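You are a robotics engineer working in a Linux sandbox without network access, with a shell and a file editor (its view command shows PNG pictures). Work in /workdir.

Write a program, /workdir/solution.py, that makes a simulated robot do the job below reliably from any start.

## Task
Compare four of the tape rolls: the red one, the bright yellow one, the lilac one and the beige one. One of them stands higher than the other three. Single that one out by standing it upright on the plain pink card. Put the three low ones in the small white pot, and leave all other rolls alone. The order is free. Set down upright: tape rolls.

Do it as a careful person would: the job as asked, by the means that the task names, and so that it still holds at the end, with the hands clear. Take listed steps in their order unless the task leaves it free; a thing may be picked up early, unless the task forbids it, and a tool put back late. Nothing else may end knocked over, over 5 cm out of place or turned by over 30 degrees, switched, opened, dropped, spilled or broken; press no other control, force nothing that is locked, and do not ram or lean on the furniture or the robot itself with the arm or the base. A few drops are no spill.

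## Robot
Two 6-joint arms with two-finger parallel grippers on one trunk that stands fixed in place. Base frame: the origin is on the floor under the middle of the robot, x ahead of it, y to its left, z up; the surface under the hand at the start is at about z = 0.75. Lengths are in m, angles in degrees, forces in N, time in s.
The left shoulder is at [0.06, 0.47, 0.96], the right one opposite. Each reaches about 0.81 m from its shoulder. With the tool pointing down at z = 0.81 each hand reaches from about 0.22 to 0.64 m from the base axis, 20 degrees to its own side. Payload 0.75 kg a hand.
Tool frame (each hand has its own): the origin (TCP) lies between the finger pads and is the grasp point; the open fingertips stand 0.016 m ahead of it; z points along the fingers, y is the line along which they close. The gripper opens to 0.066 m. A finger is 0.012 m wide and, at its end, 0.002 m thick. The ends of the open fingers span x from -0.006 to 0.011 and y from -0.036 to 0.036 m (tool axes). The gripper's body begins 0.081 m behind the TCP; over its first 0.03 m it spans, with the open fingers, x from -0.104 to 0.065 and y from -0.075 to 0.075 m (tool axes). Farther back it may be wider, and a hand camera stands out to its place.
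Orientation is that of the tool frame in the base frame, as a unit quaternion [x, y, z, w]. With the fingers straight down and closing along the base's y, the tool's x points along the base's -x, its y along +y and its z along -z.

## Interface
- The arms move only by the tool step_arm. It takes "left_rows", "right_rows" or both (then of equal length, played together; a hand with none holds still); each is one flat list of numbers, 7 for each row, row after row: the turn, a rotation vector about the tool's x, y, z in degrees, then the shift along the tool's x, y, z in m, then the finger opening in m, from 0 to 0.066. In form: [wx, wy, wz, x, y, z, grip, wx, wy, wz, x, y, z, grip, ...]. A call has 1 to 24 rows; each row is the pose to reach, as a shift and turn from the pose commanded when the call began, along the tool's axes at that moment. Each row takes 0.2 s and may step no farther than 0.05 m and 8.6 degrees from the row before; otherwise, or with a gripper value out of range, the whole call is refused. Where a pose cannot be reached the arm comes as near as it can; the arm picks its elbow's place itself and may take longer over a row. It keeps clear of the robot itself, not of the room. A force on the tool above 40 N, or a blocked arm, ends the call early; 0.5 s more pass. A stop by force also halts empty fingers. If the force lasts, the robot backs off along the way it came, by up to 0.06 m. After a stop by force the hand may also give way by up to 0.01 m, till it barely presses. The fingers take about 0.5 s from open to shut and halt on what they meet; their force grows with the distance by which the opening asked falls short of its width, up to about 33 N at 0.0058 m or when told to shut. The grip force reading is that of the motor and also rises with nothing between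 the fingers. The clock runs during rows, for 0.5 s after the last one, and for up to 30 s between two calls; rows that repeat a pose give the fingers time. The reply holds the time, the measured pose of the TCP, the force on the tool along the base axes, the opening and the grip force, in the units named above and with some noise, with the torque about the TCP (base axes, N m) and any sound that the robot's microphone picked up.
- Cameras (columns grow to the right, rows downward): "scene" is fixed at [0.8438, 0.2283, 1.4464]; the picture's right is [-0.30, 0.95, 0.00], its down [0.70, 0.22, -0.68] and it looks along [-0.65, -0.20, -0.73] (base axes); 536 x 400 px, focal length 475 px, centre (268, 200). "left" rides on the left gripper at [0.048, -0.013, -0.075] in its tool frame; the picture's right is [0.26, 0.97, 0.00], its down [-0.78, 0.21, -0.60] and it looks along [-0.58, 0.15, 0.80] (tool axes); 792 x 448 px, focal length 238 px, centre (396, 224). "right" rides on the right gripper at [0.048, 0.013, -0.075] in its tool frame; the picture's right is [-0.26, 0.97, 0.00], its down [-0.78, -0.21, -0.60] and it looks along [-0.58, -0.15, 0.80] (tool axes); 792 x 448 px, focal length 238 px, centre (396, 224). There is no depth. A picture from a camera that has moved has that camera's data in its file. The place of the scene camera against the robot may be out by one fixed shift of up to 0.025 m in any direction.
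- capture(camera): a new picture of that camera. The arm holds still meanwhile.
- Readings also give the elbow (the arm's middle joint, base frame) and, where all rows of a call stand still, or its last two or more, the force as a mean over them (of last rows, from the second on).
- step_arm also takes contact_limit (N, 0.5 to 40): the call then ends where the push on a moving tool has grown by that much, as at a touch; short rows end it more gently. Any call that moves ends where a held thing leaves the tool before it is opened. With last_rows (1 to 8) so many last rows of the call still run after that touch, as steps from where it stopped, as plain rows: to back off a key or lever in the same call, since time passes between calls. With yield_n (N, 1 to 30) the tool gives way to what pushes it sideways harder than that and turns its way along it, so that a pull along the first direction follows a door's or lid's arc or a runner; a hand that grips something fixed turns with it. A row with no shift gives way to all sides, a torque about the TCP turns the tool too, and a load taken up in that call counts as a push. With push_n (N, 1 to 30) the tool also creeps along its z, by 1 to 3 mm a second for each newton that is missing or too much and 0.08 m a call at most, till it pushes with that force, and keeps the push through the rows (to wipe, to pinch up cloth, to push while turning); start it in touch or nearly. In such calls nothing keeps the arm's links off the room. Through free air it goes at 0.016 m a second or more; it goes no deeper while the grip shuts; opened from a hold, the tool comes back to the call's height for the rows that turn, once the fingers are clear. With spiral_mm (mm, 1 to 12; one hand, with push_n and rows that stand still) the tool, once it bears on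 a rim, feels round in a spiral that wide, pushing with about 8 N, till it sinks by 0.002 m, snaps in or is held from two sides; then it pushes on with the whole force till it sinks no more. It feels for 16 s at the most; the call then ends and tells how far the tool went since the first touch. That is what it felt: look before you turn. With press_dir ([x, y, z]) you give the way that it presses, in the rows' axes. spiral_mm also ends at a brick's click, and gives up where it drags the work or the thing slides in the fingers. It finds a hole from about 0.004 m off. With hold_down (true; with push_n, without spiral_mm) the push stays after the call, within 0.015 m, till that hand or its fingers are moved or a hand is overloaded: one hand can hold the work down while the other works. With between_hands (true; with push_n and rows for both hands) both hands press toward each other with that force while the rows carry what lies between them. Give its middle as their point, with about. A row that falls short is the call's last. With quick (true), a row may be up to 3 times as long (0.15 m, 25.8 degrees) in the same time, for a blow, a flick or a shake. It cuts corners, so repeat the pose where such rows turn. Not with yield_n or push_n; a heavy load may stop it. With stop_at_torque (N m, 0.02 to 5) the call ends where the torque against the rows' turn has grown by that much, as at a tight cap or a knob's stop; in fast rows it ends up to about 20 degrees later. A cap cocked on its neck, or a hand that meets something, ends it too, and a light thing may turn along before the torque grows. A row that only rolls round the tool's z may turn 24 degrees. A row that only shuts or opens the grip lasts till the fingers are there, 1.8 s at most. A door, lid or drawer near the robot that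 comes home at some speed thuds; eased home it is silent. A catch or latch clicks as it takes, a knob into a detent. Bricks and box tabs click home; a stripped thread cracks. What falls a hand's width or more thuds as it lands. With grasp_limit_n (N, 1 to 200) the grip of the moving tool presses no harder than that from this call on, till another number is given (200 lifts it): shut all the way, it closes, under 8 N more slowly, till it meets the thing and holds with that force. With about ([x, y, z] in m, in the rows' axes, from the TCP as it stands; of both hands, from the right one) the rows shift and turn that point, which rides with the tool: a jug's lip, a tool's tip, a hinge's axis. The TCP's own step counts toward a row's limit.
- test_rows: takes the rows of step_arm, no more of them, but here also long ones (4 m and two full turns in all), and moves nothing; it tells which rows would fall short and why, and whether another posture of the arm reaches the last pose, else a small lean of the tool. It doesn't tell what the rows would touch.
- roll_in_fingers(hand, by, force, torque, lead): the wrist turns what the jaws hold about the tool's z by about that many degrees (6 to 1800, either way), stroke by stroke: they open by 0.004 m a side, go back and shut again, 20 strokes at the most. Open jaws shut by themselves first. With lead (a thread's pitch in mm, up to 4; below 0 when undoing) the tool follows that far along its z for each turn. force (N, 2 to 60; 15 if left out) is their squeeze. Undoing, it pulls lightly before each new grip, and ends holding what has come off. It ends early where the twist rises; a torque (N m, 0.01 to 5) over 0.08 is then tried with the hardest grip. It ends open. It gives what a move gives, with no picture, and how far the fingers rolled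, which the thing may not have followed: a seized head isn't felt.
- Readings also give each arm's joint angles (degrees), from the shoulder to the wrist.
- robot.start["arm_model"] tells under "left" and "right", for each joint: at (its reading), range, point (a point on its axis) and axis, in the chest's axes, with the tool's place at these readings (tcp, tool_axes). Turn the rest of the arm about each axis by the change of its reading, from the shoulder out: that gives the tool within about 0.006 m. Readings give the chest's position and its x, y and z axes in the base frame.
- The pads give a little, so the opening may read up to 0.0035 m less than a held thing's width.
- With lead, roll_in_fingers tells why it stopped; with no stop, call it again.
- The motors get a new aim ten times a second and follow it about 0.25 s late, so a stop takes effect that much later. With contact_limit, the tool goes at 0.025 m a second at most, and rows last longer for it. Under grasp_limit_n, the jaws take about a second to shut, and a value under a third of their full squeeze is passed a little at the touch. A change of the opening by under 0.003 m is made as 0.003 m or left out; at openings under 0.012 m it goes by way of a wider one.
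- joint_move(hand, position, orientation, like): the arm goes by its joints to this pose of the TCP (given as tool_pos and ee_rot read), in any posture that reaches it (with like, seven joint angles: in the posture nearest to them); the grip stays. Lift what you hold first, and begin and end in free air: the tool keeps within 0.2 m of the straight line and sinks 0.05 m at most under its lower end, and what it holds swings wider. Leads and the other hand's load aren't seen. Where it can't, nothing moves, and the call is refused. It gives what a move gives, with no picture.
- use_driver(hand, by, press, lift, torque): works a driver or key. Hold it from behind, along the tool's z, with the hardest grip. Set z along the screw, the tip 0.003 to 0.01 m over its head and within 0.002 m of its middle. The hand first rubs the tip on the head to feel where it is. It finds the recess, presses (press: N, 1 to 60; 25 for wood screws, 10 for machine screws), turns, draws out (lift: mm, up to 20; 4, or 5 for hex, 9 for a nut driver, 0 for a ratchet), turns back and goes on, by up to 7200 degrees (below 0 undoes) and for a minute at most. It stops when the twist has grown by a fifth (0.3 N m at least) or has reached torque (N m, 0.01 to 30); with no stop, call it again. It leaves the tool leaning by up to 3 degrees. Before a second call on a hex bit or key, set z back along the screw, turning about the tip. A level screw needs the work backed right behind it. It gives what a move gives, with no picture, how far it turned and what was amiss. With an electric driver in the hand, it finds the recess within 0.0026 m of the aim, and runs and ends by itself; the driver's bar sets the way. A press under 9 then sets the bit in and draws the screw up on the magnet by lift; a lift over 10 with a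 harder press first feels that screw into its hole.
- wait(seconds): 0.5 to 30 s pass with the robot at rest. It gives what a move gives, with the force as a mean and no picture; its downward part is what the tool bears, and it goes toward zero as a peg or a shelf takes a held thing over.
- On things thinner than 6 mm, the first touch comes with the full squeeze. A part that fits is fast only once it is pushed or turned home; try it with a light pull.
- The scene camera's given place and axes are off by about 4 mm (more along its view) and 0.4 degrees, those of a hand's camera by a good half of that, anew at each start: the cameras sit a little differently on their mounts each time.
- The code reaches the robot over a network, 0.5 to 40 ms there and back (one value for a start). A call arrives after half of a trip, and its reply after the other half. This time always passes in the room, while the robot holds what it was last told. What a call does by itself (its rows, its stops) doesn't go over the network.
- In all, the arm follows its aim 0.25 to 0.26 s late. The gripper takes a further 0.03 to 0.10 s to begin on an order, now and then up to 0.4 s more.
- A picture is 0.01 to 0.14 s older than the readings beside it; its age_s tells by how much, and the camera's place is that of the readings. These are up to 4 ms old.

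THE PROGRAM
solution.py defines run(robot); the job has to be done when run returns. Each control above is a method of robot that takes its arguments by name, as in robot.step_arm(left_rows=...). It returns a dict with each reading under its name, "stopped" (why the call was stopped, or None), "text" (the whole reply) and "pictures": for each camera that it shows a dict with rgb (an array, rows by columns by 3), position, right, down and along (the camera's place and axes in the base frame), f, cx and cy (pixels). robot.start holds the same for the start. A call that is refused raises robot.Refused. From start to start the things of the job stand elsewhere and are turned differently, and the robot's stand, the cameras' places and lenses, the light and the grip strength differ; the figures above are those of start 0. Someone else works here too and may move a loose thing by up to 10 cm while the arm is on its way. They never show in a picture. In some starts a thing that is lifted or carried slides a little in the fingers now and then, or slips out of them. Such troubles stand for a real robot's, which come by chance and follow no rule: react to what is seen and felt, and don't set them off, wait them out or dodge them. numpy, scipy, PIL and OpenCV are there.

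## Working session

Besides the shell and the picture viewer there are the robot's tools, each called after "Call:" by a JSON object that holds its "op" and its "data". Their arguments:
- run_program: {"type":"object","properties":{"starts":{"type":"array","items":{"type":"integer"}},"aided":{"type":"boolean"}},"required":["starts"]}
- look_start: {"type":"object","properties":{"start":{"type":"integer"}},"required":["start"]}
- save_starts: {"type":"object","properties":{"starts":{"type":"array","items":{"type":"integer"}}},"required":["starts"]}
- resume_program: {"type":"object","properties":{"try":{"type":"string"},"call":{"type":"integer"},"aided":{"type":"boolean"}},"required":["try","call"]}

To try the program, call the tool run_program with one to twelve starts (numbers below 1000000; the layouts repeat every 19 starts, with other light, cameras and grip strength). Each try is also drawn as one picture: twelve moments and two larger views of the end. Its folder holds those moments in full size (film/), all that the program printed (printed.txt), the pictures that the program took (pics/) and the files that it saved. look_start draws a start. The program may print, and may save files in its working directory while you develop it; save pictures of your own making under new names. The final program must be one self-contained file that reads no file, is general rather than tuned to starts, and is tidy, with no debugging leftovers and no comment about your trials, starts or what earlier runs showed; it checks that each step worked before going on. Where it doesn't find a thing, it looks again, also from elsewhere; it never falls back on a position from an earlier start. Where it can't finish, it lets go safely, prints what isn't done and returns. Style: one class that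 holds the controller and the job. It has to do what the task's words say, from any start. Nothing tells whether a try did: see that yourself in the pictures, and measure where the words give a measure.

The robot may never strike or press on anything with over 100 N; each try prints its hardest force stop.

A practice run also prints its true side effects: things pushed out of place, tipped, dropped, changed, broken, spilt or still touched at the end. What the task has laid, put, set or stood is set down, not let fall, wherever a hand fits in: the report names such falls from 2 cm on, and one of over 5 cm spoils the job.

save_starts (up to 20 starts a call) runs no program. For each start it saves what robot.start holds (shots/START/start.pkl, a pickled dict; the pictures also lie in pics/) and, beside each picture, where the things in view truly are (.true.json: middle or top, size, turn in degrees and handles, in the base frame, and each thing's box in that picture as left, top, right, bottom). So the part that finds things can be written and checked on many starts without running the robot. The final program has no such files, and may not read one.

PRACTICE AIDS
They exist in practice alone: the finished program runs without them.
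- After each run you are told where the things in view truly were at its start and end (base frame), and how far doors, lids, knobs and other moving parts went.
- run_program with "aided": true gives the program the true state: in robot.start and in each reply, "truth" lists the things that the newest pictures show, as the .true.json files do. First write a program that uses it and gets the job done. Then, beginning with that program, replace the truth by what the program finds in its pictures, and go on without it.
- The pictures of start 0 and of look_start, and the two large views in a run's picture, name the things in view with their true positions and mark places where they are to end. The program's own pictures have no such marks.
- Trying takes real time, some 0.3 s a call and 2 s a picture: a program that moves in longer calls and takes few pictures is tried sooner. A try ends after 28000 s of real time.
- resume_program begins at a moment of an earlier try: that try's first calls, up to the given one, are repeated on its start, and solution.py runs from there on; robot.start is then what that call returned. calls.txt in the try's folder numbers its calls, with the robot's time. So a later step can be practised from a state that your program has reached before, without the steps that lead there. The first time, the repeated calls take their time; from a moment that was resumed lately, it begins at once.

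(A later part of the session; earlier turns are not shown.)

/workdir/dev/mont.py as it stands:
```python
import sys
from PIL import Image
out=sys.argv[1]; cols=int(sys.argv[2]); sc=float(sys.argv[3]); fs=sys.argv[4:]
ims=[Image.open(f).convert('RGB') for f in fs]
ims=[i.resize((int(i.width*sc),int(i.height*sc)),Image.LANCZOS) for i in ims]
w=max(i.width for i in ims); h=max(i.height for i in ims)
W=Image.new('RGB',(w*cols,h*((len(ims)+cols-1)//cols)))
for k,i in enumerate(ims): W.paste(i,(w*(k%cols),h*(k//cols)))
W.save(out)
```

```bash
cd /workdir; cat > dev/motion.py <<'E'
import pickle
import cv2
import numpy as np
from scipy.spatial.transform import Rotation

JOINTS = [0, 1, 3, 4, 5, 6]
OPEN = 0.066
UP = np.array([0.0, 0.0, 1.0])


def turn(vector):
    return Rotation.from_rotvec(vector).as_matrix()


def rotvec(matrix):
    return Rotation.from_matrix(matrix).as_rotvec()


def attitude(yaw, lean, side=0.0):
    return turn([0, 0, yaw]) @ turn([0, -lean, 0]) @ turn([side, 0, 0]) @ np.diag([-1.0, 1.0, -1.0])


class M:
    def __init__(self, robot):
        self.robot = robot
        self.state = robot.start
        self.log = []
        self.truth = {}
        chest = np.array(robot.start["chest position"])
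        self.chain, self.aim, self.grip, self.sag, self.play = {}, {}, {}, {}, {}
        for hand in ("left", "right"):
            m = robot.start["arm_model"][hand]
            axes = np.array(m["axis"])[JOINTS]
            self.chain[hand] = dict(
                at=np.radians(m["at"])[JOINTS], range=np.radians(m["range"])[JOINTS],
                point=np.array(m["point"])[JOINTS] + chest, axis=axes / np.linalg.norm(axes, axis=1)[:, None],
                tcp=np.array(m["tcp"]) + chest, rot=Rotation.from_matrix(np.array(m["tool_axes"]).T).as_matrix())
            self.aim[hand] = self.pose(hand)
            self.grip[hand] = OPEN
            self.sag[hand] = np.radians([0, 0.4, 0, 0, 0, 0])
            self.play[hand] = np.radians([0.2, 1.0, 0.42, 0.2, 0.25, 0.2])
        self.note(robot.start)

    def note(self, reply):
        for t in reply.get("truth") or []:
            self.truth[t["name"]] = t
        if "left_tool_pos" in reply:
            self.state = reply
        return reply

    def forward(self, hand, q):
        c = self.chain[hand]
        rot, shift, axes, points = np.eye(3), np.zeros(3), [], []
        for axis, point, step in zip(c["axis"], c["point"], turn(c["axis"] * (q - c["at"])[:, None])):
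            axes.append(rot @ axis)
            points.append(rot @ point + shift)
            shift = shift + rot @ (point - step @ point)
            rot = rot @ step
        tcp = rot @ c["tcp"] + shift
        axes = np.array(axes)
        return tcp, rot @ c["rot"], np.vstack([np.cross(axes, tcp - points).T, axes.T])

    def inverse(self, hand, pos, rot, q):
        limits = self.chain[hand]["range"]
        for _ in range(40):
            p, r, jac = self.forward(hand, q)
            error = np.r_[pos - p, rotvec(rot @ r.T)]
            if np.abs(error).max() < 2e-5:
                return q, True
            step = np.linalg.solve(jac.T @ jac + 1e-5 * np.eye(6), jac.T @ error)
            q = np.clip(q + step * min(1.0, 0.4 / np.abs(step).max()), limits[:, 0] + 0.06, limits[:, 1] - 0.06)
        return q, False

    def joints(self, hand):
        q = np.radians(self.state[hand + "_joint angles"])[JOINTS]
        p, _, jac = self.forward(hand, q)
        weight = 5.0
        a = np.vstack([jac[:3] * weight, np.eye(6)])
        b = np.r_[(self.state[hand + "_tool_pos"] - p) * weight, np.zeros(6)]
        return q + np.linalg.lstsq(a, b, rcond=None)[0]

    def pose(self, hand):
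        return np.array(self.state[hand + "_tool_pos"]), self.forward(hand, self.joints(hand))[1]

    def move(self, hand, path, step=0.03, grip=None, hold=0, learn=True, **options):
        if grip is not None:
            self.grip[hand] = grip
        q = self.joints(hand)
        pos, rot = self.pose(hand)
        q_aim = self.inverse(hand, *self.aim[hand], q)[0]
        lag = q - q_aim
        run, anchor = np.zeros(6), q.copy()
        aims = []
        for goal, goal_rot in path:
            spin = rotvec(rot.T @ goal_rot)
            n = int(max(1, np.ceil(np.linalg.norm(goal - pos) / step), np.ceil(np.linalg.norm(spin) / np.radians(7))))
            for k in range(1, n + 1):
                q = self.inverse(hand, pos + (goal - pos) * k / n, rot @ turn(spin * k / n), q)[0]
                change = q - anchor
                moving = np.abs(change) > np.radians([0.05, 0.05, 0.08, 0.2, 0.15, 0.3])
                run = np.where(moving, np.where(run * change > 0, run, 0) + change, run)
                anchor = np.where(moving, q, anchor)
                lag = np.where(moving, self.sag[hand] - np.sign(change) * self.play[hand], lag)
                aims.append(self.forward(hand, anchor - lag)[:2])
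            pos, rot = np.array(goal, float), goal_rot
        reply = self.send(hand, aims + aims[-1:] * hold, **options)
        if learn and not reply["stopped"]:
            miss = self.joints(hand) - anchor
            sure = np.abs(run) > np.radians(0.5)
            self.sag[hand] += np.where(sure, 0.45 * miss, 0)
            self.play[hand] = np.clip(self.play[hand] - np.where(sure, 0.25 * miss * np.sign(run), 0), 0.001, 0.03)
        p, r = self.pose(hand)
        print(hand, 't', reply['t'], 'goal', np.round(pos, 4), 'err', np.round((p - pos) * 1000, 1), np.round(np.degrees(rotvec(r @ rot.T)), 1),
              'F', reply[hand + '_contact_force'], 'w', reply[hand + '_width'], reply[hand + '_grip_force'], reply['stopped'] or '', np.degrees(self.sag[hand][:3]).round(2), np.degrees(self.play[hand][:3]).round(2))
        return reply

    def send(self, hand, aims, **options):
        fine = []
        pos, rot = self.aim[hand]
        for p, r in aims:
            spin = rotvec(rot.T @ r)
            n = int(max(1, np.ceil(np.linalg.norm(p - pos) / 0.048), np.ceil(np.linalg.norm(spin) / np.radians(8.2))))
            fine += [(pos + (p - pos) * k / n, rot @ turn(spin * k / n)) for k in range(1, n + 1)]
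            pos, rot = p, r
        while fine:
            batch, fine = fine[:22], fine[22:]
            pos, rot = self.aim[hand]
            rows = [float(v) for p, r in batch for v in (*np.degrees(rotvec(rot.T @ r)), *(rot.T @ (p - pos)), self.grip[hand])]
            reply = self.note(self.robot.step_arm(**{hand + "_rows": rows}, **options))
            self.aim[hand] = batch[-1]
            if reply["stopped"]:
                self.aim[hand] = self.pose(hand)
                break
        return reply

    def bearing(self, hand, pos):
        d = np.array(pos[:2]) - self.chain[hand]["point"][1, :2]
        return np.arctan2(d[1], d[0]), np.linalg.norm(d)

    def least_lean(self, hand, pos, limit=0.595):
        far = self.bearing(hand, pos)[1]
        for lean in np.radians(np.arange(0, 70)):
            if np.hypot(far - 0.2 * np.sin(lean), pos[2] + 0.2 * np.cos(lean) - 0.96) <= limit:
                break
        return lean

    def cap(self, c, **tag):
        rep = self.note(self.robot.capture(camera=c))
        self.log.append(dict(tag, cam=c, pic=rep['pictures'][c], truth=rep.get('truth'),
                             state={k: v for k, v in self.state.items() if k not in ('pictures', 'truth', 'text', 'arm_model')}))
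        return rep['pictures'][c]

    def save(self):
        pickle.dump(self.log, open('log.pkl', 'wb'))

NAMES={'tall':'wide map tape roll','card':'pink journalling card','pot':'small white pot','red':'spare red tape roll','lilac':'spare lilac tape roll','yellow':'spare mustard tape roll'}
E
cat > dev/e4.py <<'E'
def run(robot):
    b=M(robot); rng=np.random.default_rng(int(robot.start['left_tool_pos'][0]*1e4))
    def park(h):
        p=np.array([0.27,0.36 if h=='left' else -0.36,1.0]); b.move(h,[(p,attitude(b.bearing(h,p)[0],0))])
    park('right')
    for h in ('left','right'):
        for n,full in NAMES.items():
            if full not in b.truth: continue
            c=np.array(b.truth[full]['centre']); top=b.truth[full]['foot_top_z'][1]
            o='right' if h=='left' else 'left'
            if b.bearing(h,c)[1]>b.bearing(o,c)[1]: continue
            lean=max(b.least_lean(h,[c[0],c[1],top+0.09]),np.radians(rng.choice([0,6,15])))
            yaw=b.bearing(h,c)[0]; R=attitude(yaw,lean)
            for k,dz in enumerate((0.13,0.075,0.04)):
                c=np.array(b.truth[full]['centre'])
                p=np.array([c[0],c[1],top+dz])
                if k==0:
                    p[2]=max(p[2],0.89); p[:2]-=0.03*np.array([np.cos(yaw),np.sin(yaw)])
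                    q=b.pose(h)[0].copy(); q[2]=max(q[2],0.89)
                    b.move(h,[(q,b.pose(h)[1]),(p,R)])
                else: b.move(h,[(p,R)],step=0.015)
                b.cap(h,name=n,dz=dz)
            q=b.pose(h)[0]+[0,0,0.06]; b.move(h,[(q,R)])
        park(h)
    b.cap('scene',name='end')
    b.save()
E
cat dev/motion.py dev/e4.py > solution.py
```

```text
(no output)
```

Call:
{"op": "run_program", "data": {"starts": [3,6,12,18], "aided": true}}

```text
start 3: the program ran to its end; ended at 46 s after 46 calls; force stops 0; side effects: none; picture: runs/006_start3/film.png
truly, at the start (base frame, m): wide map tape roll middle [0.329, 0.092, 0.772], turned 3.0 degrees; pink journalling card middle [0.54, 0.135, 0.75], turned 116.0 degrees; spare red tape roll middle [0.333, -0.001, 0.757], turned 133.0 degrees; white cup top [0.521, -0.014, 0.754], turned 160.0 degrees; spare lilac tape roll middle [0.425, -0.135, 0.757], turned -92.0 degrees; spare mustard tape roll middle [0.343, -0.153, 0.757], turned 132.0 degrees; small white pot middle [0.521, -0.014, 0.785], turned 160.0 degrees
truly, at the end (base frame, m): wide map tape roll middle [0.417, 0.063, 0.772], turned 4.0 degrees; pink journalling card middle [0.54, 0.135, 0.75], turned 116.0 degrees; spare red tape roll middle [0.333, -0.001, 0.757], turned 133.0 degrees; white cup top [0.521, -0.014, 0.754], turned 160.0 degrees; spare lilac tape roll middle [0.425, -0.135, 0.757], turned -92.0 degrees; spare mustard tape roll middle [0.343, -0.153, 0.757], turned 132.0 degrees; double-sided tape roll middle [0.638, -0.338, 0.754], turned 177.0 degrees
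truly, parts that move: bead page marker turns from -100 (shut) to 100 (open) degrees: 0.4 at the start, 0.4 to 0.4 on the way, 0.4 at the end; bead page marker turns from -100 (shut) to 100 (open) degrees: 0.4 at the start, 0.4 to 0.4 on the way, 0.4 at the end; squared page turns from 0 (shut) to 180 (open) degrees: 180 at the start, 180 to 180 on the way, 180 at the end; journal front cover turns from 0 (shut) to 180 (open) degrees: 180 at the start, 180 to 180 on the way, 180 at the end; checked page turns from 0 (shut) to 180 (open) degrees: -0 at the start, -0 to -0 on the way, -0 at the end; tea-stained page turns from 0 (shut) to 180 (open) degrees: -0 at the start, -0 to -0 on the way, -0 at the end; blue page turns from 0 (shut) to 180 (open) degrees: -0 at the start, -0 to -0 on the way, -0 at the end
-0.6  0.6  0. ] F [-6.7, -8.7, 0.5] w 0.0659 0.1  [-0.01  0.28 -0.31] [0.11 0.57 0.11]
right t 23.5 goal [ 0.521 -0.014  0.895] err [-1.8 -0.2 -1.1] [-0.4  0.3  0.2] F [-22.3, -20.4, -2.3] w 0.0659 0.1  [-0.01  0.35 -0.41] [0.11 0.52 0.06]
right t 24.9 goal [ 0.521 -0.014  0.86 ] err [ 0.5  1.6 -3. ] [ 0.  -0.1  0.1] F [7.5, 8.1, 3.9] w 0.0659 0.1  [-0.01  0.63 -0.68] [0.11 0.37 0.21]
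right t 26.1 goal [ 0.5215 -0.0124  0.917 ] err [-0.1 -0.5 -7.3] [-0.4  0.3 -0.2] F [-14.0, -13.7, -5.3] w 0.0659 0.0  [-0.01  0.63 -0.51] [0.11 0.37 0.3 ]
right t 28.3 goal [ 0.3179 -0.0269  0.895 ] err [ 1.8 -1.9 -6. ] [-0.6  0.1  0. ] F [9.6, 16.6, -2.7] w 0.0659 0.1  [-0.1   0.93 -0.49] [0.16 0.54 0.29]
right t 29.7 goal [ 0.333 -0.001  0.84 ] err [-1.5 -0.1  6.9] [ 0.3 -0.4  0.2] F [-7.4, -12.9, 2.5] w 0.0659 0.0  [-0.1   0.48 -0.29] [0.16 0.78 0.4 ]
right t 30.9 goal [ 0.333 -0.001  0.805] err [-1.5 -0.1  1.9] [ 0.2 -0.1 -0. ] F [0.2, 1.9, 5.3] w 0.0659 0.0  [-0.1   0.29 -0.09] [0.16 0.89 0.29]
right t 32.1 goal [ 0.3315 -0.0011  0.8669] err [-0.6 -0.7 -6.5] [-0.5  0.3  0. ] F [-1.1, -0.7, -7.8] w 0.0659 0.1  [-0.1   0.62 -0.11] [0.16 1.07 0.27]
right t 34.1 goal [ 0.4029 -0.1553  0.895 ] err [-1.7  2.3  2.4] [ 0.5 -0.2  0.3] F [10.1, 10.3, -3.7] w 0.0659 0.1  [ 0.01  0.44 -0.02] [0.22 0.97 0.23]
right t 35.7 goal [ 0.425 -0.135  0.84 ] err [-0.3 -0.2 -0.2] [-0.   0.3  0. ] F [-11.1, -10.9, 1.3] w 0.0659 0.0  [ 0.01  0.48 -0.08] [0.22 0.95 0.19]
right t 36.9 goal [ 0.425 -0.135  0.805] err [1.6 3.  1.6] [ 0.4 -0.4  0.2] F [3.3, 2.8, 4.3] w 0.0659 0.1  [ 0.01  0.5  -0.26] [0.22 0.94 0.3 ]
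right t 38.1 goal [ 0.4266 -0.132   0.8666] err [-1.6 -0.1 -2.9] [-0.3  0.6  0.1] F [-1.1, 0.4, -7.7] w 0.0659 0.0  [ 0.01  0.66 -0.29] [0.22 1.03 0.28]
right t 39.7 goal [ 0.323  -0.1754  0.895 ] err [2.  0.5 2.9] [ 0.4 -0.3 -0.7] F [10.8, 10.8, -1.5] w 0.0659 0.0  [-0.06  0.55 -0.41] [0.26 0.97 0.35]
right t 41.3 goal [ 0.343 -0.153  0.84 ] err [-1.4  0.8  0.9] [0.2 0.  0.1] F [-9.1, -10.6, 1.0] w 0.0659 0.0  [-0.06  0.47 -0.36] [0.26 1.02 0.38]
right t 42.5 goal [ 0.343 -0.153  0.805] err [ 0.6 -0.9  1.3] [-0.   0.1 -0.5] F [1.3, 1.9, 5.1] w 0.0659 0.1  [-0.06  0.4  -0.38] [0.26 1.05 0.39]
right t 43.7 goal [ 0.3436 -0.1539  0.8663] err [-0.7 -0.5 -0.6] [-0.  -0.  -0.3] F [-0.6, -0.4, -6.9] w 0.0659 0.1  [-0.06  0.38 -0.27] [0.26 1.04 0.45]
right t 46.1 goal [ 0.27 -0.36  1.  ] err [-2.5 -1.6  0.5] [ 0.5 -0.4 -0.3] F [9.0, 5.6, 0.9] w 0.0659 0.0  [-0.17 -0.06  0.04] [0.2  0.79 0.28]

start 6: the program ran to its end; ended at 45 s after 46 calls; force stops 0; side effects: none; picture: runs/006_start6/film.png
truly, at the start (base frame, m): wide map tape roll middle [0.335, 0.028, 0.772], turned 113.0 degrees; pink journalling card middle [0.431, 0.12, 0.75], turned -177.0 degrees; spare red tape roll middle [0.388, 0.251, 0.757], turned -77.0 degrees; spare lilac tape roll middle [0.465, -0.289, 0.757], turned -30.0 degrees; spare mustard tape roll middle [0.337, -0.093, 0.757], turned 157.0 degrees; small white pot middle [0.543, -0.088, 0.785], turned 15.0 degrees; curl of backing paper middle [0.666, 0.112, 0.753], its own corners [[0.695, 0.122, 0.75], [0.647, 0.085, 0.75], [0.647, 0.085, 0.756], [0.695, 0.122, 0.756]], 77% lying open
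truly, at the end (base frame, m): wide map tape roll middle [0.335, 0.028, 0.772], turned 113.0 degrees; pink journalling card middle [0.431, 0.12, 0.75], turned -177.0 degrees; spare red tape roll middle [0.388, 0.251, 0.757], turned -77.0 degrees; white cup top [0.543, -0.088, 0.754], turned 15.0 degrees; spare lilac tape roll middle [0.465, -0.289, 0.757], turned -30.0 degrees; spare mustard tape roll middle [0.337, -0.093, 0.757], turned 157.0 degrees; pen cap middle [0.599, 0.39, 0.756], turned -88.0 degrees; black journal pen middle [0.597, 0.444, 0.755], turned -88.0 degrees; small white pot middle [0.543, -0.088, 0.785], turned 15.0 degrees; double-sided tape roll middle [0.638, -0.288, 0.754], turned 177.0 degrees
truly, parts that move: bead page marker turns from -100 (shut) to 100 (open) degrees: 0.4 at the start, 0.4 to 0.4 on the way, 0.4 at the end; bead page marker turns from -100 (shut) to 100 (open) degrees: 0.4 at the start, 0.4 to 0.4 on the way, 0.4 at the end; squared page turns from 0 (shut) to 180 (open) degrees: 180 at the start, 180 to 180 on the way, 180 at the end; journal front cover turns from 0 (shut) to 180 (open) degrees: 180 at the start, 180 to 180 on the way, 180 at the end; checked page turns from 0 (shut) to 180 (open) degrees: -0 at the start, -0 to -0 on the way, -0 at the end; tea-stained page turns from 0 (shut) to 180 (open) degrees: -0 at the start, -0 to -0 on the way, -0 at the end; blue page turns from 0 (shut) to 180 (open) degrees: -0 at the start, -0 to -0 on the way, -0 at the end; bead page marker turns from -100 (shut) to 100 (open) degrees: 0.4 at the start, 0.4 to 0.4 on the way, 0.4 at the end
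err [-0.5  0.6 -0.5] [-0.6  0.2  0.2] F [-10.0, 5.5, 3.6] w 0.0661 0.0  [ 0.05  0.3  -0.02] [0.23 1.21 0.52]
left t 19.4 goal [0.388 0.251 0.805] err [-3.3  0.3 -1. ] [-0.1  0.7  0. ] F [2.5, 0.7, 7.6] w 0.0661 0.1  [0.05 0.28 0.1 ] [0.23 1.22 0.45]
left t 20.7 goal [0.3847 0.2513 0.864 ] err [ 1.9 -0.9  2.6] [-0.3 -0.1  0.1] F [1.7, -0.7, -10.4] w 0.0661 0.2  [ 0.05  0.22 -0.08] [0.23 1.19 0.36]
left t 22.6 goal [0.27 0.36 1.  ] err [2.3 4.4 0.4] [ 0.1 -1.   0.2] F [2.6, -2.2, -7.6] w 0.0661 0.0  [-0.29 -0.04  0.1 ] [0.06 1.05 0.45]
right t 26.0 goal [ 0.5195 -0.1066  0.95  ] err [-1.9  1.  -3.2] [-0.2  0.6 -0.3] F [-19.6, -15.9, -4.9] w 0.0661 0.1  [ 0.01  0.13 -0.02] [0.13 0.66 0.35]
right t 27.7 goal [ 0.543 -0.088  0.895] err [ 0.6  0.7 -2.2] [-0.2  0.1  0.4] F [-21.7, -17.9, -1.8] w 0.0661 0.2  [ 0.01  0.46 -0.48] [0.13 0.47 0.1 ]
right t 28.9 goal [ 0.543 -0.088  0.86 ] err [1.  1.9 1.5] [ 0.4 -0.2  0. ] F [5.3, 4.2, 4.5] w 0.0661 0.0  [ 0.01  0.46 -0.75] [0.13 0.47 0.25]
right t 29.9 goal [ 0.544  -0.0861  0.9215] err [-1.2 -1.1 -0.6] [-0.1  0.2  0.1] F [-22.3, -19.3, -4.9] w 0.0661 0.0  [ 0.01  0.26 -0.33] [0.13 0.58 0.48]
right t 32.2 goal [ 0.4376 -0.3012  0.895 ] err [-3.4  3.1 -4.3] [0.2 0.7 0.6] F [12.7, 6.3, -2.5] w 0.0661 0.1  [ 0.15  0.44 -0.2 ] [0.21 0.68 0.41]
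right t 33.8 goal [ 0.465 -0.289  0.84 ] err [ 0.5 -0.2  1.5] [ 0.5 -0.1 -0. ] F [-10.5, -3.5, 2.9] w 0.0661 0.0  [ 0.15  0.34 -0.18] [0.21 0.74 0.42]
right t 35.2 goal [ 0.465 -0.289  0.805] err [-0.1  0.2 -1.2] [-0.1  0.1  0.2] F [2.1, 0.4, 4.3] w 0.0661 0.0  [ 0.15  0.44 -0.22] [0.21 0.68 0.45]
right t 36.1 goal [ 0.4649 -0.2888  0.8638] err [ 1.3  1.4 -2.7] [-0.1  0.3  0.1] F [0.4, -1.2, -8.3] w 0.0661 0.0  [ 0.15  0.76 -0.49] [0.21 0.86 0.3 ]
right t 38.5 goal [ 0.3192 -0.1172  0.895 ] err [ 1.6 -3.3  1.7] [-0.3 -0.4 -0.7] F [-7.8, -10.7, -1.3] w 0.0661 0.1  [ 0.11  0.57 -0.37] [0.23 0.96 0.36]
right t 40.1 goal [ 0.337 -0.093  0.84 ] err [-0.9 -1.   0.7] [-0.2 -0.3 -0.4] F [-6.9, -9.2, 2.2] w 0.0661 0.0  [ 0.11  0.44 -0.22] [0.23 1.04 0.45]
right t 41.3 goal [ 0.337 -0.093  0.805] err [-0.6 -1.1 -0.7] [-0.2 -0.2 -0.2] F [1.1, 2.8, 5.5] w 0.0661 0.0  [ 0.11  0.41 -0.09] [0.23 1.05 0.38]
right t 42.5 goal [ 0.3364 -0.0941  0.8643] err [0.8 0.1 0.1] [-0.  -0.2  0.3] F [0.4, -0.2, -8.6] w 0.0661 0.0  [ 0.11  0.44 -0.13] [0.23 1.07 0.35]
right t 45.3 goal [ 0.27 -0.36  1.  ] err [ 1.3 -1.3  3.3] [ 0.7 -1.1  0.6] F [9.5, 5.4, 1.6] w 0.0661 0.0  [-0.13  0.04 -0.1 ] [0.1  0.84 0.33]

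start 12: the program ran to its end; ended at 44 s after 46 calls; force stops 0; side effects: none; picture: runs/006_start12/film.png
truly, at the start (base frame, m): wide map tape roll middle [0.291, 0.105, 0.772], turned 105.0 degrees; pink journalling card middle [0.488, 0.225, 0.75], turned -17.0 degrees; spare red tape roll middle [0.371, 0.234, 0.757], turned -154.0 degrees; spare lilac tape roll middle [0.373, -0.257, 0.757], turned -92.0 degrees; spare mustard tape roll middle [0.333, -0.071, 0.757], turned 83.0 degrees; small white pot middle [0.455, 0.017, 0.785], turned -113.0 degrees; double-sided tape roll middle [0.588, -0.238, 0.754], turned 177.0 degrees; small kraft tape roll middle [0.66, -0.123, 0.756], turned -168.0 degrees; curl of backing paper middle [0.616, 0.162, 0.753], its own corners [[0.645, 0.172, 0.75], [0.597, 0.135, 0.75], [0.597, 0.135, 0.756], [0.645, 0.172, 0.756]], 77% lying open; bead page marker middle [0.643, 0.062, 0.755], turned to 0.4 degrees (shut -100.0, open 100.0); playground photo middle [0.661, -0.208, 0.751], its own corners [[0.599, -0.181, 0.751], [0.613, -0.256, 0.751], [0.723, -0.235, 0.751], [0.709, -0.16, 0.751]], 100% lying open; botanical book page middle [0.658, -0.228, 0.75], its own corners [[0.57, -0.19, 0.75], [0.605, -0.308, 0.75], [0.747, -0.266, 0.75], [0.712, -0.148, 0.75]], 100% lying open; bead page marker middle [0.642, 0.079, 0.755], turned to 0.4 degrees (shut -100.0, open 100.0)
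truly, at the end (base frame, m): wide map tape roll middle [0.291, 0.105, 0.772], turned 105.0 degrees; pink journalling card middle [0.488, 0.225, 0.75], turned -17.0 degrees; spare red tape roll middle [0.371, 0.334, 0.757], turned -156.0 degrees; spare lilac tape roll middle [0.373, -0.257, 0.757], turned -92.0 degrees; spare mustard tape roll middle [0.333, -0.071, 0.757], turned 83.0 degrees; pen cap middle [0.549, 0.44, 0.756], turned -88.0 degrees; double-sided tape roll middle [0.588, -0.238, 0.754], turned 177.0 degrees; small white pot middle [0.455, 0.017, 0.785], turned -113.0 degrees
truly, parts that move: bead page marker turns from -100 (shut) to 100 (open) degrees: 0.4 at the start, 0.4 to 0.4 on the way, 0.4 at the end; bead page marker turns from -100 (shut) to 100 (open) degrees: 0.4 at the start, 0.4 to 0.4 on the way, 0.4 at the end; squared page turns from 0 (shut) to 180 (open) degrees: 180 at the start, 180 to 180 on the way, 180 at the end; journal front cover turns from 0 (shut) to 180 (open) degrees: 180 at the start, 180 to 180 on the way, 180 at the end; checked page turns from 0 (shut) to 180 (open) degrees: -0 at the start, -0 to -0 on the way, -0 at the end; tea-stained page turns from 0 (shut) to 180 (open) degrees: -0 at the start, -0 to -0 on the way, -0 at the end; blue page turns from 0 (shut) to 180 (open) degrees: -0 at the start, -0 to -0 on the way, -0 at the end
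 t 19.1 goal [0.455 0.017 0.895] err [ 0.7 -3.3  1.6] [-0.3 -0.1 -0.2] F [-20.9, 24.0, -3.9] w 0.066 0.0  [-0.04  0.95 -0.69] [0.25 0.99 0.09]
left t 20.3 goal [0.455 0.017 0.86 ] err [0.1 0.7 0. ] [-0.2 -0.2  0.5] F [7.2, -8.6, 4.9] w 0.066 0.0  [-0.04  0.95 -0.35] [0.25 0.99 0.06]
left t 21.4 goal [0.4551 0.0177 0.92  ] err [ -0.4   3.1 -12.7] [1.1 0.9 0. ] F [-12.3, 12.9, -6.1] w 0.066 0.0  [-0.04  0.95  0.03] [0.25 0.99 0.26]
left t 24.0 goal [0.3471 0.2521 0.895 ] err [ 0.1 -2.8  6.3] [-0.9 -0.6  0.1] F [11.1, -10.5, -1.7] w 0.066 0.0  [ 0.03  0.56 -0.04] [0.29 0.77 0.3 ]
left t 25.5 goal [0.371 0.234 0.84 ] err [-0.3  0.5  3.5] [-0.6 -0.3  0.2] F [-10.4, 6.8, 3.5] w 0.066 0.0  [0.03 0.19 0.17] [0.29 0.98 0.42]
left t 26.7 goal [0.371 0.234 0.805] err [-0.1 -0.6  1.5] [-0.1 -0.1 -0.5] F [1.7, -0.5, 5.5] w 0.066 0.1  [0.03 0.09 0.16] [0.29 1.03 0.43]
left t 27.8 goal [0.3709 0.2334 0.8665] err [ 0.4  1.  -0.7] [ 0.4 -0.  -0.7] F [-0.4, -0.3, -10.8] w 0.066 0.0  [0.03 0.15 0.13] [0.29 1.06 0.41]
left t 29.7 goal [0.27 0.36 1.  ] err [-0.9 -0.5  2.4] [-0.7 -0.5  0.4] F [1.2, -1.5, -8.5] w 0.066 0.0  [-0.01 -0.17  0.18] [0.26 0.89 0.44]
right t 31.7 goal [ 0.3482 -0.2739  0.895 ] err [-0.8 -0.   1.5] [ 0.4 -0.  -0.6] F [-8.7, -8.4, 1.5] w 0.066 0.1  [-0.22 -0.32  0.24] [0.15 0.81 0.41]
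right t 33.2 goal [ 0.373 -0.257  0.84 ] err [-1.3  3.2 -0.5] [ 0.3  0.  -0.3] F [-8.8, -7.9, 3.2] w 0.066 0.1  [-0.22 -0.28  0.22] [0.15 0.79 0.4 ]
right t 34.4 goal [ 0.373 -0.257  0.805] err [-0.9  3.2  0.6] [ 0.1  0.2 -0.2] F [2.5, 2.0, 6.7] w 0.066 0.1  [-0.22 -0.24  0.07] [0.15 0.76 0.48]
right t 35.3 goal [ 0.3721 -0.2538  0.8656] err [ 0.4  2.1 -5.9] [-0.1  0.7  0.7] F [0.4, -0.2, -9.7] w 0.066 0.0  [-0.22  0.31 -0.16] [0.15 1.06 0.35]
right t 37.4 goal [ 0.3161 -0.0958  0.895 ] err [-1.  -0.8 -1.8] [-0.2 -0.1 -0.1] F [-8.2, -12.7, 1.0] w 0.066 0.1  [-0.16  0.3   0.02] [0.11 1.07 0.45]
right t 39.0 goal [ 0.333 -0.071  0.84 ] err [-1.   0.2  1.7] [0.  0.  0.1] F [-9.3, -12.7, 2.7] w 0.066 0.1  [-0.16  0.19  0.05] [0.11 1.13 0.47]
right t 40.1 goal [ 0.333 -0.071  0.805] err [-1.1 -0.6  0.6] [-0.2  0.3  0.1] F [2.1, 2.5, 6.2] w 0.066 0.0  [-0.16  0.17  0.03] [0.11 1.15 0.48]
right t 41.2 goal [ 0.3319 -0.0716  0.8656] err [-0.3  0.6 -0.8] [-0.1  0.3  0.2] F [-1.0, 0.3, -8.2] w 0.066 0.0  [-0.16  0.29 -0.12] [0.11 1.22 0.4 ]
right t 44.0 goal [ 0.27 -0.36  1.  ] err [-0.3  1.7  0.7] [ 1.1 -0.7  0.3] F [12.0, 7.0, 1.7] w 0.066 0.0  [-0.26 -0.02  0.07] [0.06 1.04 0.3 ]

start 18: the program ran to its end; ended at 45 s after 46 calls; force stops 0; side effects: none; picture: runs/006_start18/film.png
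truly, at the start (base frame, m): wide map tape roll middle [0.376, -0.014, 0.772], turned 114.0 degrees; pink journalling card middle [0.514, 0.156, 0.75], turned -97.0 degrees; spare red tape roll middle [0.493, -0.005, 0.757], turned -20.0 degrees; spare lilac tape roll middle [0.397, -0.265, 0.757], turned -144.0 degrees; spare mustard tape roll middle [0.366, -0.126, 0.757], turned -104.0 degrees; small white pot middle [0.479, -0.167, 0.785], turned -69.0 degrees
truly, at the end (base frame, m): wide map tape roll middle [0.376, -0.014, 0.772], turned 114.0 degrees; pink journalling card middle [0.514, 0.156, 0.75], turned -97.0 degrees; spare red tape roll middle [0.493, -0.005, 0.757], turned -20.0 degrees; white cup top [0.479, -0.167, 0.754], turned -69.0 degrees; spare lilac tape roll middle [0.397, -0.265, 0.757], turned -144.0 degrees; spare mustard tape roll middle [0.366, -0.126, 0.757], turned -104.0 degrees; small white pot middle [0.479, -0.167, 0.785], turned -69.0 degrees; pen cap middle [0.599, 0.34, 0.756], turned -88.0 degrees; double-sided tape roll middle [0.638, -0.338, 0.754], turned 177.0 degrees
truly, parts that move: bead page marker turns from -100 (shut) to 100 (open) degrees: 0.4 at the start, 0.4 to 0.4 on the way, 0.4 at the end; bead page marker turns from -100 (shut) to 100 (open) degrees: 0.4 at the start, 0.4 to 0.4 on the way, 0.4 at the end; squared page turns from 0 (shut) to 180 (open) degrees: 180 at the start, 180 to 180 on the way, 180 at the end; journal front cover turns from 0 (shut) to 180 (open) degrees: 180 at the start, 180 to 180 on the way, 180 at the end; checked page turns from 0 (shut) to 180 (open) degrees: -0 at the start, -0 to -0 on the way, -0 at the end; tea-stained page turns from 0 (shut) to 180 (open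) degrees: -0 at the start, -0 to -0 on the way, -0 at the end; blue page turns from 0 (shut) to 180 (open) degrees: -0 at the start, -0 to -0 on the way, -0 at the end
  ] err [-0.5  3.1 -0.8] [0.2 0.5 0.3] F [16.0, 13.2, 0.4] w 0.066 0.0  [ 0.    0.83 -0.31] [0.22 1.01 0.53]
right t 22.4 goal [ 0.479 -0.167  0.895] err [1.3 0.2 2.6] [ 0.5 -0.   0.3] F [-14.7, -10.6, 0.3] w 0.066 0.0  [ 0.    0.77 -0.42] [0.22 1.05 0.46]
right t 23.5 goal [ 0.479 -0.167  0.86 ] err [0.  0.2 0.2] [ 0.2 -0.3  0.3] F [4.2, 2.3, 5.9] w 0.066 0.0  [ 0.    0.67 -0.25] [0.22 1.11 0.37]
right t 24.7 goal [ 0.479  -0.1668  0.9202] err [-0.1  0.7 -2.1] [-0.1  0.   0.4] F [-0.5, -1.7, -8.2] w 0.066 0.0  [ 0.    0.76 -0.22] [0.22 1.16 0.39]
right t 26.4 goal [ 0.4726 -0.027   0.895 ] err [-1.4 -0.1 -2.9] [-0.3  0.1 -0.2] F [-17.9, -20.1, -3.2] w 0.066 0.1  [ 0.07  0.81 -0.08] [0.19 1.13 0.47]
right t 27.9 goal [ 0.493 -0.005  0.84 ] err [ 0.4 -0.7  0.8] [-0.3  0.3 -0.4] F [-22.8, -24.4, -0.6] w 0.066 0.0  [ 0.07  1.04 -0.62] [0.19 1.   0.16]
right t 29.1 goal [ 0.493 -0.005  0.805] err [ 1.7 -0.1  3.7] [ 0.  -0.1 -0.4] F [4.3, 5.5, 4.4] w 0.066 0.2  [ 0.07  1.07 -1.01] [0.19 0.98 0.38]
right t 30.2 goal [ 0.4947 -0.0051  0.8687] err [ 0.1  0.2 -6.7] [-0.2  0.4 -0. ] F [-2.2, -2.4, -7.8] w 0.066 0.1  [ 0.07  1.52 -1.34] [0.19 1.23 0.19]
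right t 33.2 goal [ 0.3714 -0.2806  0.895 ] err [-0.3 -0.9  4.6] [ 1.1 -1.1  0.1] F [12.4, 7.7, 0.3] w 0.066 0.0  [-0.06  0.88 -0.9 ] [0.11 0.88 0.06]
right t 34.7 goal [ 0.397 -0.265  0.84 ] err [-5.2 -3.5 -0.9] [0.2 0.4 0.2] F [-10.1, -7.2, 3.0] w 0.066 0.0  [-0.06  0.57 -0.28] [0.11 1.05 0.4 ]
right t 35.9 goal [ 0.397 -0.265  0.805] err [-0.6 -1.1  0.4] [0.1 0.3 0.2] F [-11.3, -7.9, 3.7] w 0.066 0.0  [-0.06  0.53 -0.28] [0.11 1.07 0.4 ]
right t 36.8 goal [ 0.3964 -0.2661  0.8654] err [0.9 1.6 1.8] [ 0.3 -0.3  0.2] F [-1.3, -2.1, -8.6] w 0.066 0.0  [-0.06  0.46 -0.36] [0.11 1.04 0.36]
right t 38.6 goal [ 0.3461 -0.1484  0.895 ] err [-1.7 -3.   1. ] [-0.3 -0.  -0.3] F [-8.4, -11.4, 0.4] w 0.066 0.2  [-0.05  0.23 -0.1 ] [0.11 1.16 0.5 ]
right t 40.1 goal [ 0.366 -0.126  0.84 ] err [-0.6  0.  -1.7] [-0.3  0.1 -0.3] F [-9.3, -11.0, 2.3] w 0.066 0.1  [-0.05  0.36 -0.16] [0.11 1.09 0.47]
right t 41.2 goal [ 0.366 -0.126  0.805] err [-0.3  0.3 -1.3] [ 0.1  0.2 -0.2] F [1.2, 4.3, 5.9] w 0.066 0.1  [-0.05  0.43 -0.16] [0.11 1.05 0.47]
right t 42.4 goal [ 0.3657 -0.1257  0.8637] err [ 1.6  0.6 -0.7] [ 0.2 -0.4 -0.2] F [-1.4, -2.6, -8.9] w 0.066 0.1  [-0.05  0.47 -0.14] [0.11 1.07 0.48]
right t 44.9 goal [ 0.27 -0.36  1.  ] err [-2.8  2.   0.2] [ 1.  -0.5 -0. ] F [9.6, 6.2, 2.6] w 0.066 0.0  [0.06 0.05 0.19] [0.17 0.83 0.3 ]
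```

```bash
cd /workdir; cat > dev/t5.py <<'E'
import pickle,numpy as np,cv2,sys
sys.path.insert(0,'dev')
from motion import NAMES
rows=[]
for r in sys.argv[1:]:
    L=pickle.load(open(f'runs/{r}/log.pkl','rb')); row={}
    for e in L:
        if e.get('dz')!=0.075: continue
        im=e['pic']['rgb'][40:260,280:520]
        row[e['name']]=cv2.resize(im,None,fx=1.1,fy=1.1,interpolation=cv2.INTER_CUBIC)
    rows.append(np.hstack([row[n] for n in NAMES]))
cv2.imwrite('pics/a.png',np.vstack(rows)[...,::-1])
E
python3 dev/t5.py 006_start3 006_start6 006_start12 006_start18
```

```text
(no output)
```

View /workdir/pics/a.png

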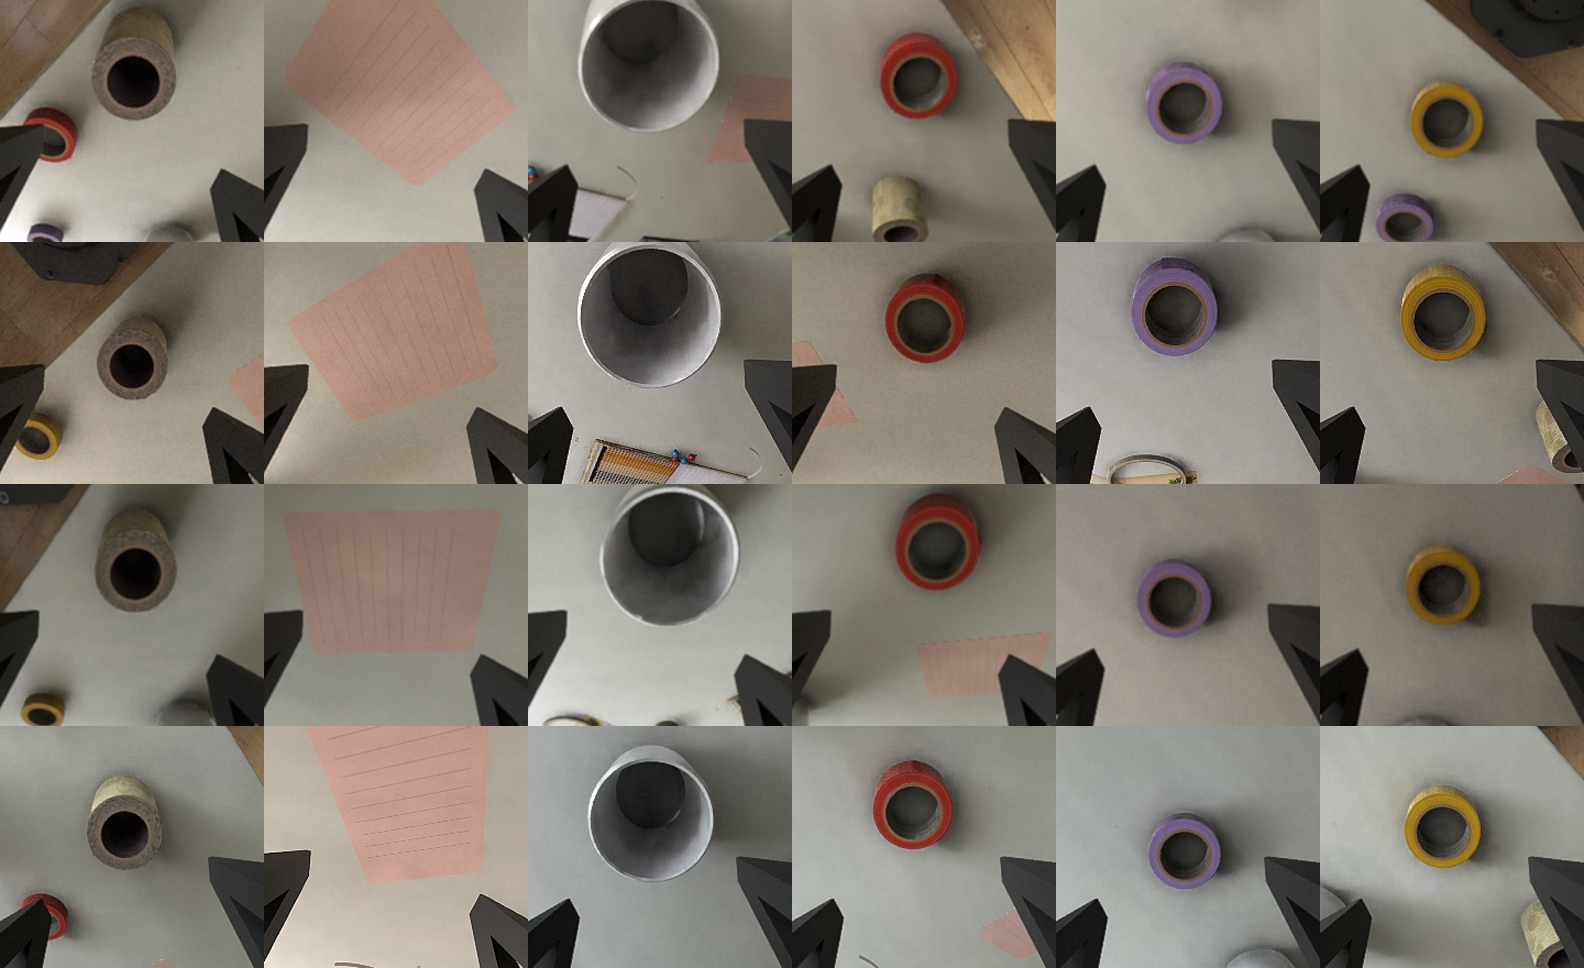

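```bash
cd /workdir; cat > dev/t6.py <<'E'
# radial profiles: find ring radii of each roll by fitting free circles
import pickle,numpy as np,cv2,sys
sys.path.insert(0,'dev')
from motion import *
from scipy.ndimage import map_coordinates
from scipy.optimize import least_squares
def proj(pic,X):
    d=X-pic['position']; z=d@pic['along']
    return np.stack([pic['cx']-.5+pic['f']*(d@pic['right'])/z,pic['cy']-.5+pic['f']*(d@pic['down'])/z],-1)
out=[]
for r in sys.argv[1:]:
    L=pickle.load(open(f'runs/{r}/log.pkl','rb')); row={}
    for e in L:
        if e.get('dz')!=0.04: continue
        pic=e['pic']; t=[t for t in e['truth'] if t['name']==NAMES[e['name']]][0]
        c=np.array(t['centre']); c[2]=t['foot_top_z'][1]
        u,v=np.meshgrid(np.arange(-50,50,.4)/1000,np.arange(-50,50,.4)/1000)
        uv=proj(pic,c+np.stack([v,u,0*u],-1)).astype('f4')
        im=cv2.remap(pic['rgb'],uv[...,0],uv[...,1],cv2.INTER_CUBIC)
        cv2.circle(im,(125,125),int((35.5 if e['name']=='pot' else 21.5)/.4),(0,255,0),1)
        row[e['name']]=im
    out.append(np.hstack([row[n] for n in NAMES]))
cv2.imwrite('pics/a.png',np.vstack(out)[...,::-1])
E
python3 dev/t6.py 006_start3 006_start6 006_start12 006_start18
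```

```text
(no output)
```

View /workdir/pics/a.png

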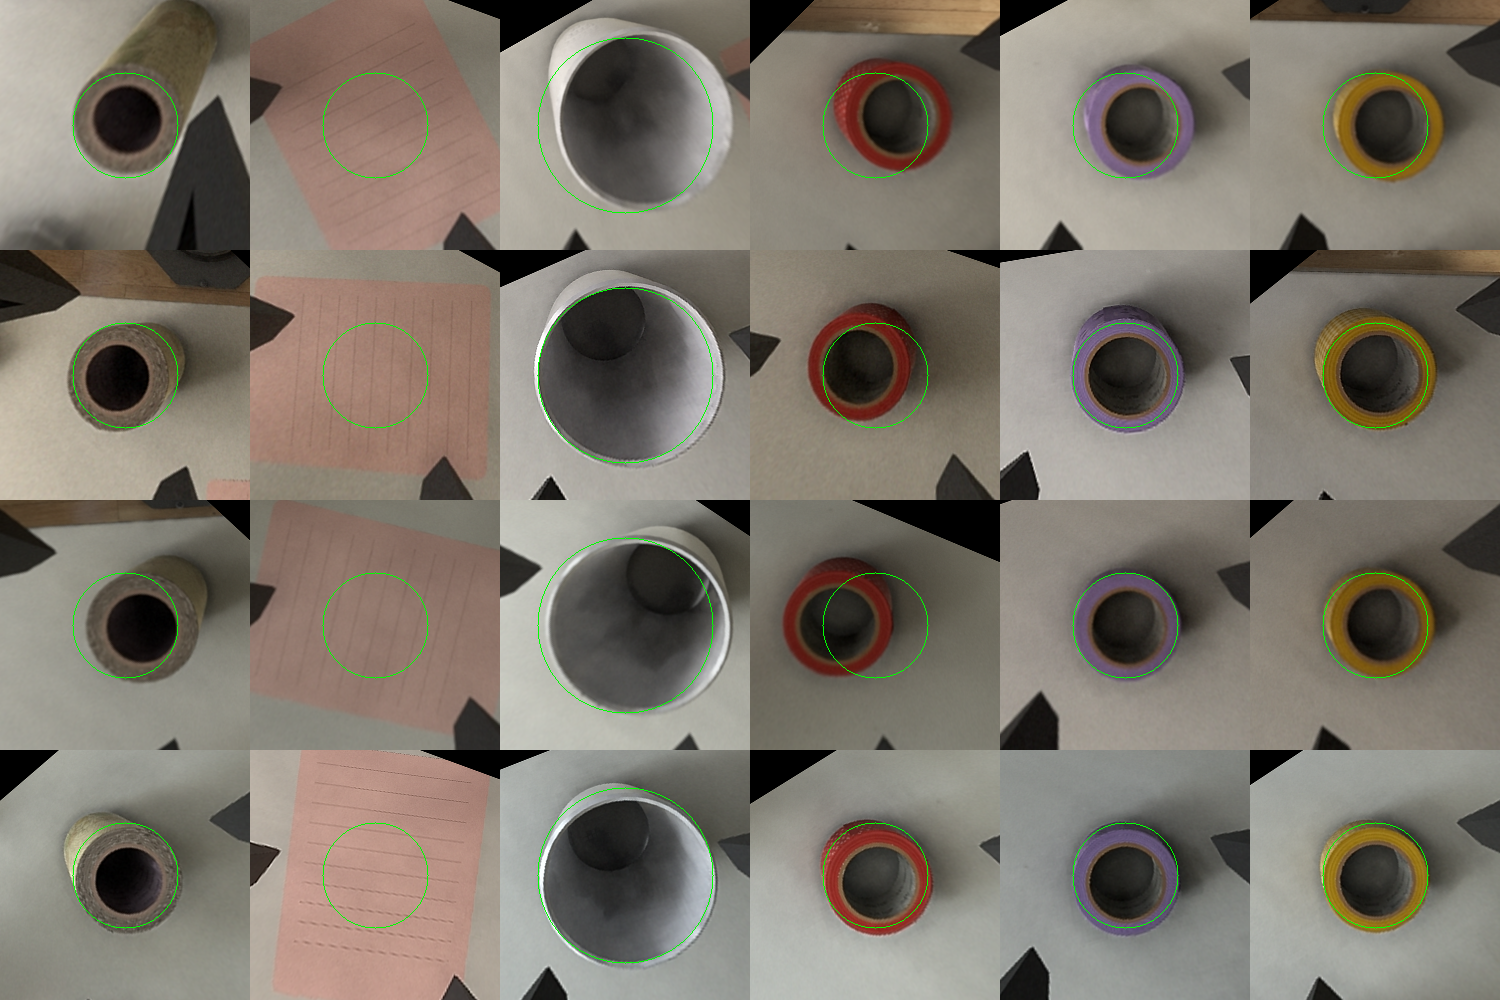

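Call:
{"op": "save_starts", "data": {"starts": [19,20,21,22,23,24,25,26,27,28,29,30,31,32,33,34,35,36,37,38]}}

```text
shots/19: start.pkl, pics/000_scene.true.json, pics/000_right.true.json, pics/000_left.true.json
shots/20: start.pkl, pics/000_scene.true.json, pics/000_right.true.json, pics/000_left.true.json
shots/21: start.pkl, pics/000_scene.true.json, pics/000_right.true.json, pics/000_left.true.json
shots/22: start.pkl, pics/000_scene.true.json, pics/000_right.true.json, pics/000_left.true.json
shots/23: start.pkl, pics/000_scene.true.json, pics/000_right.true.json, pics/000_left.true.json
shots/24: start.pkl, pics/000_scene.true.json, pics/000_right.true.json, pics/000_left.true.json
shots/25: start.pkl, pics/000_scene.true.json, pics/000_right.true.json, pics/000_left.true.json
shots/26: start.pkl, pics/000_scene.true.json, pics/000_right.true.json, pics/000_left.true.json
shots/27: start.pkl, pics/000_scene.true.json, pics/000_right.true.json, pics/000_left.true.json
shots/28: start.pkl, pics/000_scene.true.json, pics/000_right.true.json, pics/000_left.true.json
shots/29: start.pkl, pics/000_scene.true.json, pics/000_right.true.json, pics/000_left.true.json
shots/30: start.pkl, pics/000_scene.true.json, pics/000_right.true.json, pics/000_left.true.json
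shots/31: start.pkl, pics/000_scene.true.json, pics/000_right.true.json, pics/000_left.true.json
shots/32: start.pkl, pics/000_scene.true.json, pics/000_right.true.json, pics/000_left.true.json
shots/33: start.pkl, pics/000_scene.true.json, pics/000_right.true.json, pics/000_left.true.json
shots/34: start.pkl, pics/000_scene.true.json, pics/000_right.true.json, pics/000_left.true.json
shots/35: start.pkl, pics/000_scene.true.json, pics/000_right.true.json, pics/000_left.true.json
shots/36: start.pkl, pics/000_scene.true.json, pics/000_right.true.json, pics/000_left.true.json
shots/37: start.pkl, pics/000_scene.true.json, pics/000_right.true.json, pics/000_left.true.json
shots/38: start.pkl, pics/000_scene.true.json, pics/000_right.true.json, pics/000_left.true.json
```

```bash
cd /workdir; cat > dev/t7.py <<'E'
# finger geometry: mean gripper picture for both cameras
import pickle,numpy as np,cv2
for cam in ('left','right'):
    ims=[];P=[]
    for s in range(19):
        st=pickle.load(open(f'shots/{s}/start.pkl','rb')); p=st['pictures'][cam]
        from scipy.spatial.transform import Rotation as Rot
        R=Rot.from_quat(st[cam+'_ee_rot']).as_matrix()
        P.append(np.r_[R.T@(p['position']-st[cam+'_tool_pos']),R.T@p['right'],R.T@p['down'],R.T@p['along'],p['f'],st[cam+'_width']])
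        ims.append(p['rgb'])
    print(cam,np.mean(P,0).round(4),np.std(P,0).round(4))
    m=np.mean(ims,0).astype('u1')
    cv2.imwrite(f'pics/mean_{cam}.png',cv2.resize(m[120:300,230:560],None,fx=2.4,fy=2.4,interpolation=cv2.INTER_CUBIC)[...,::-1])
E
python3 dev/t7.py; python3 dev/mont.py pics/a.png 2 1 pics/mean_left.png pics/mean_right.png
```

```text
left [ 4.770e-02 -1.260e-02 -7.520e-02  2.566e-01  9.665e-01 -4.000e-04
 -7.756e-01  2.057e-01 -5.968e-01 -5.767e-01  1.534e-01  8.024e-01
  2.383e+02  6.600e-02] [0.0006 0.0006 0.0001 0.0011 0.0003 0.001  0.0006 0.001  0.0009 0.0011
 0.001  0.0007 0.     0.0001]
right [ 4.780e-02  1.270e-02 -7.540e-02 -2.556e-01  9.668e-01  4.000e-04
 -7.759e-01 -2.049e-01 -5.967e-01 -5.768e-01 -1.528e-01  8.025e-01
  2.383e+02  6.600e-02] [0.0005 0.0005 0.0002 0.0009 0.0003 0.0012 0.0007 0.0011 0.0008 0.0007
 0.0011 0.0006 0.     0.0001]
```

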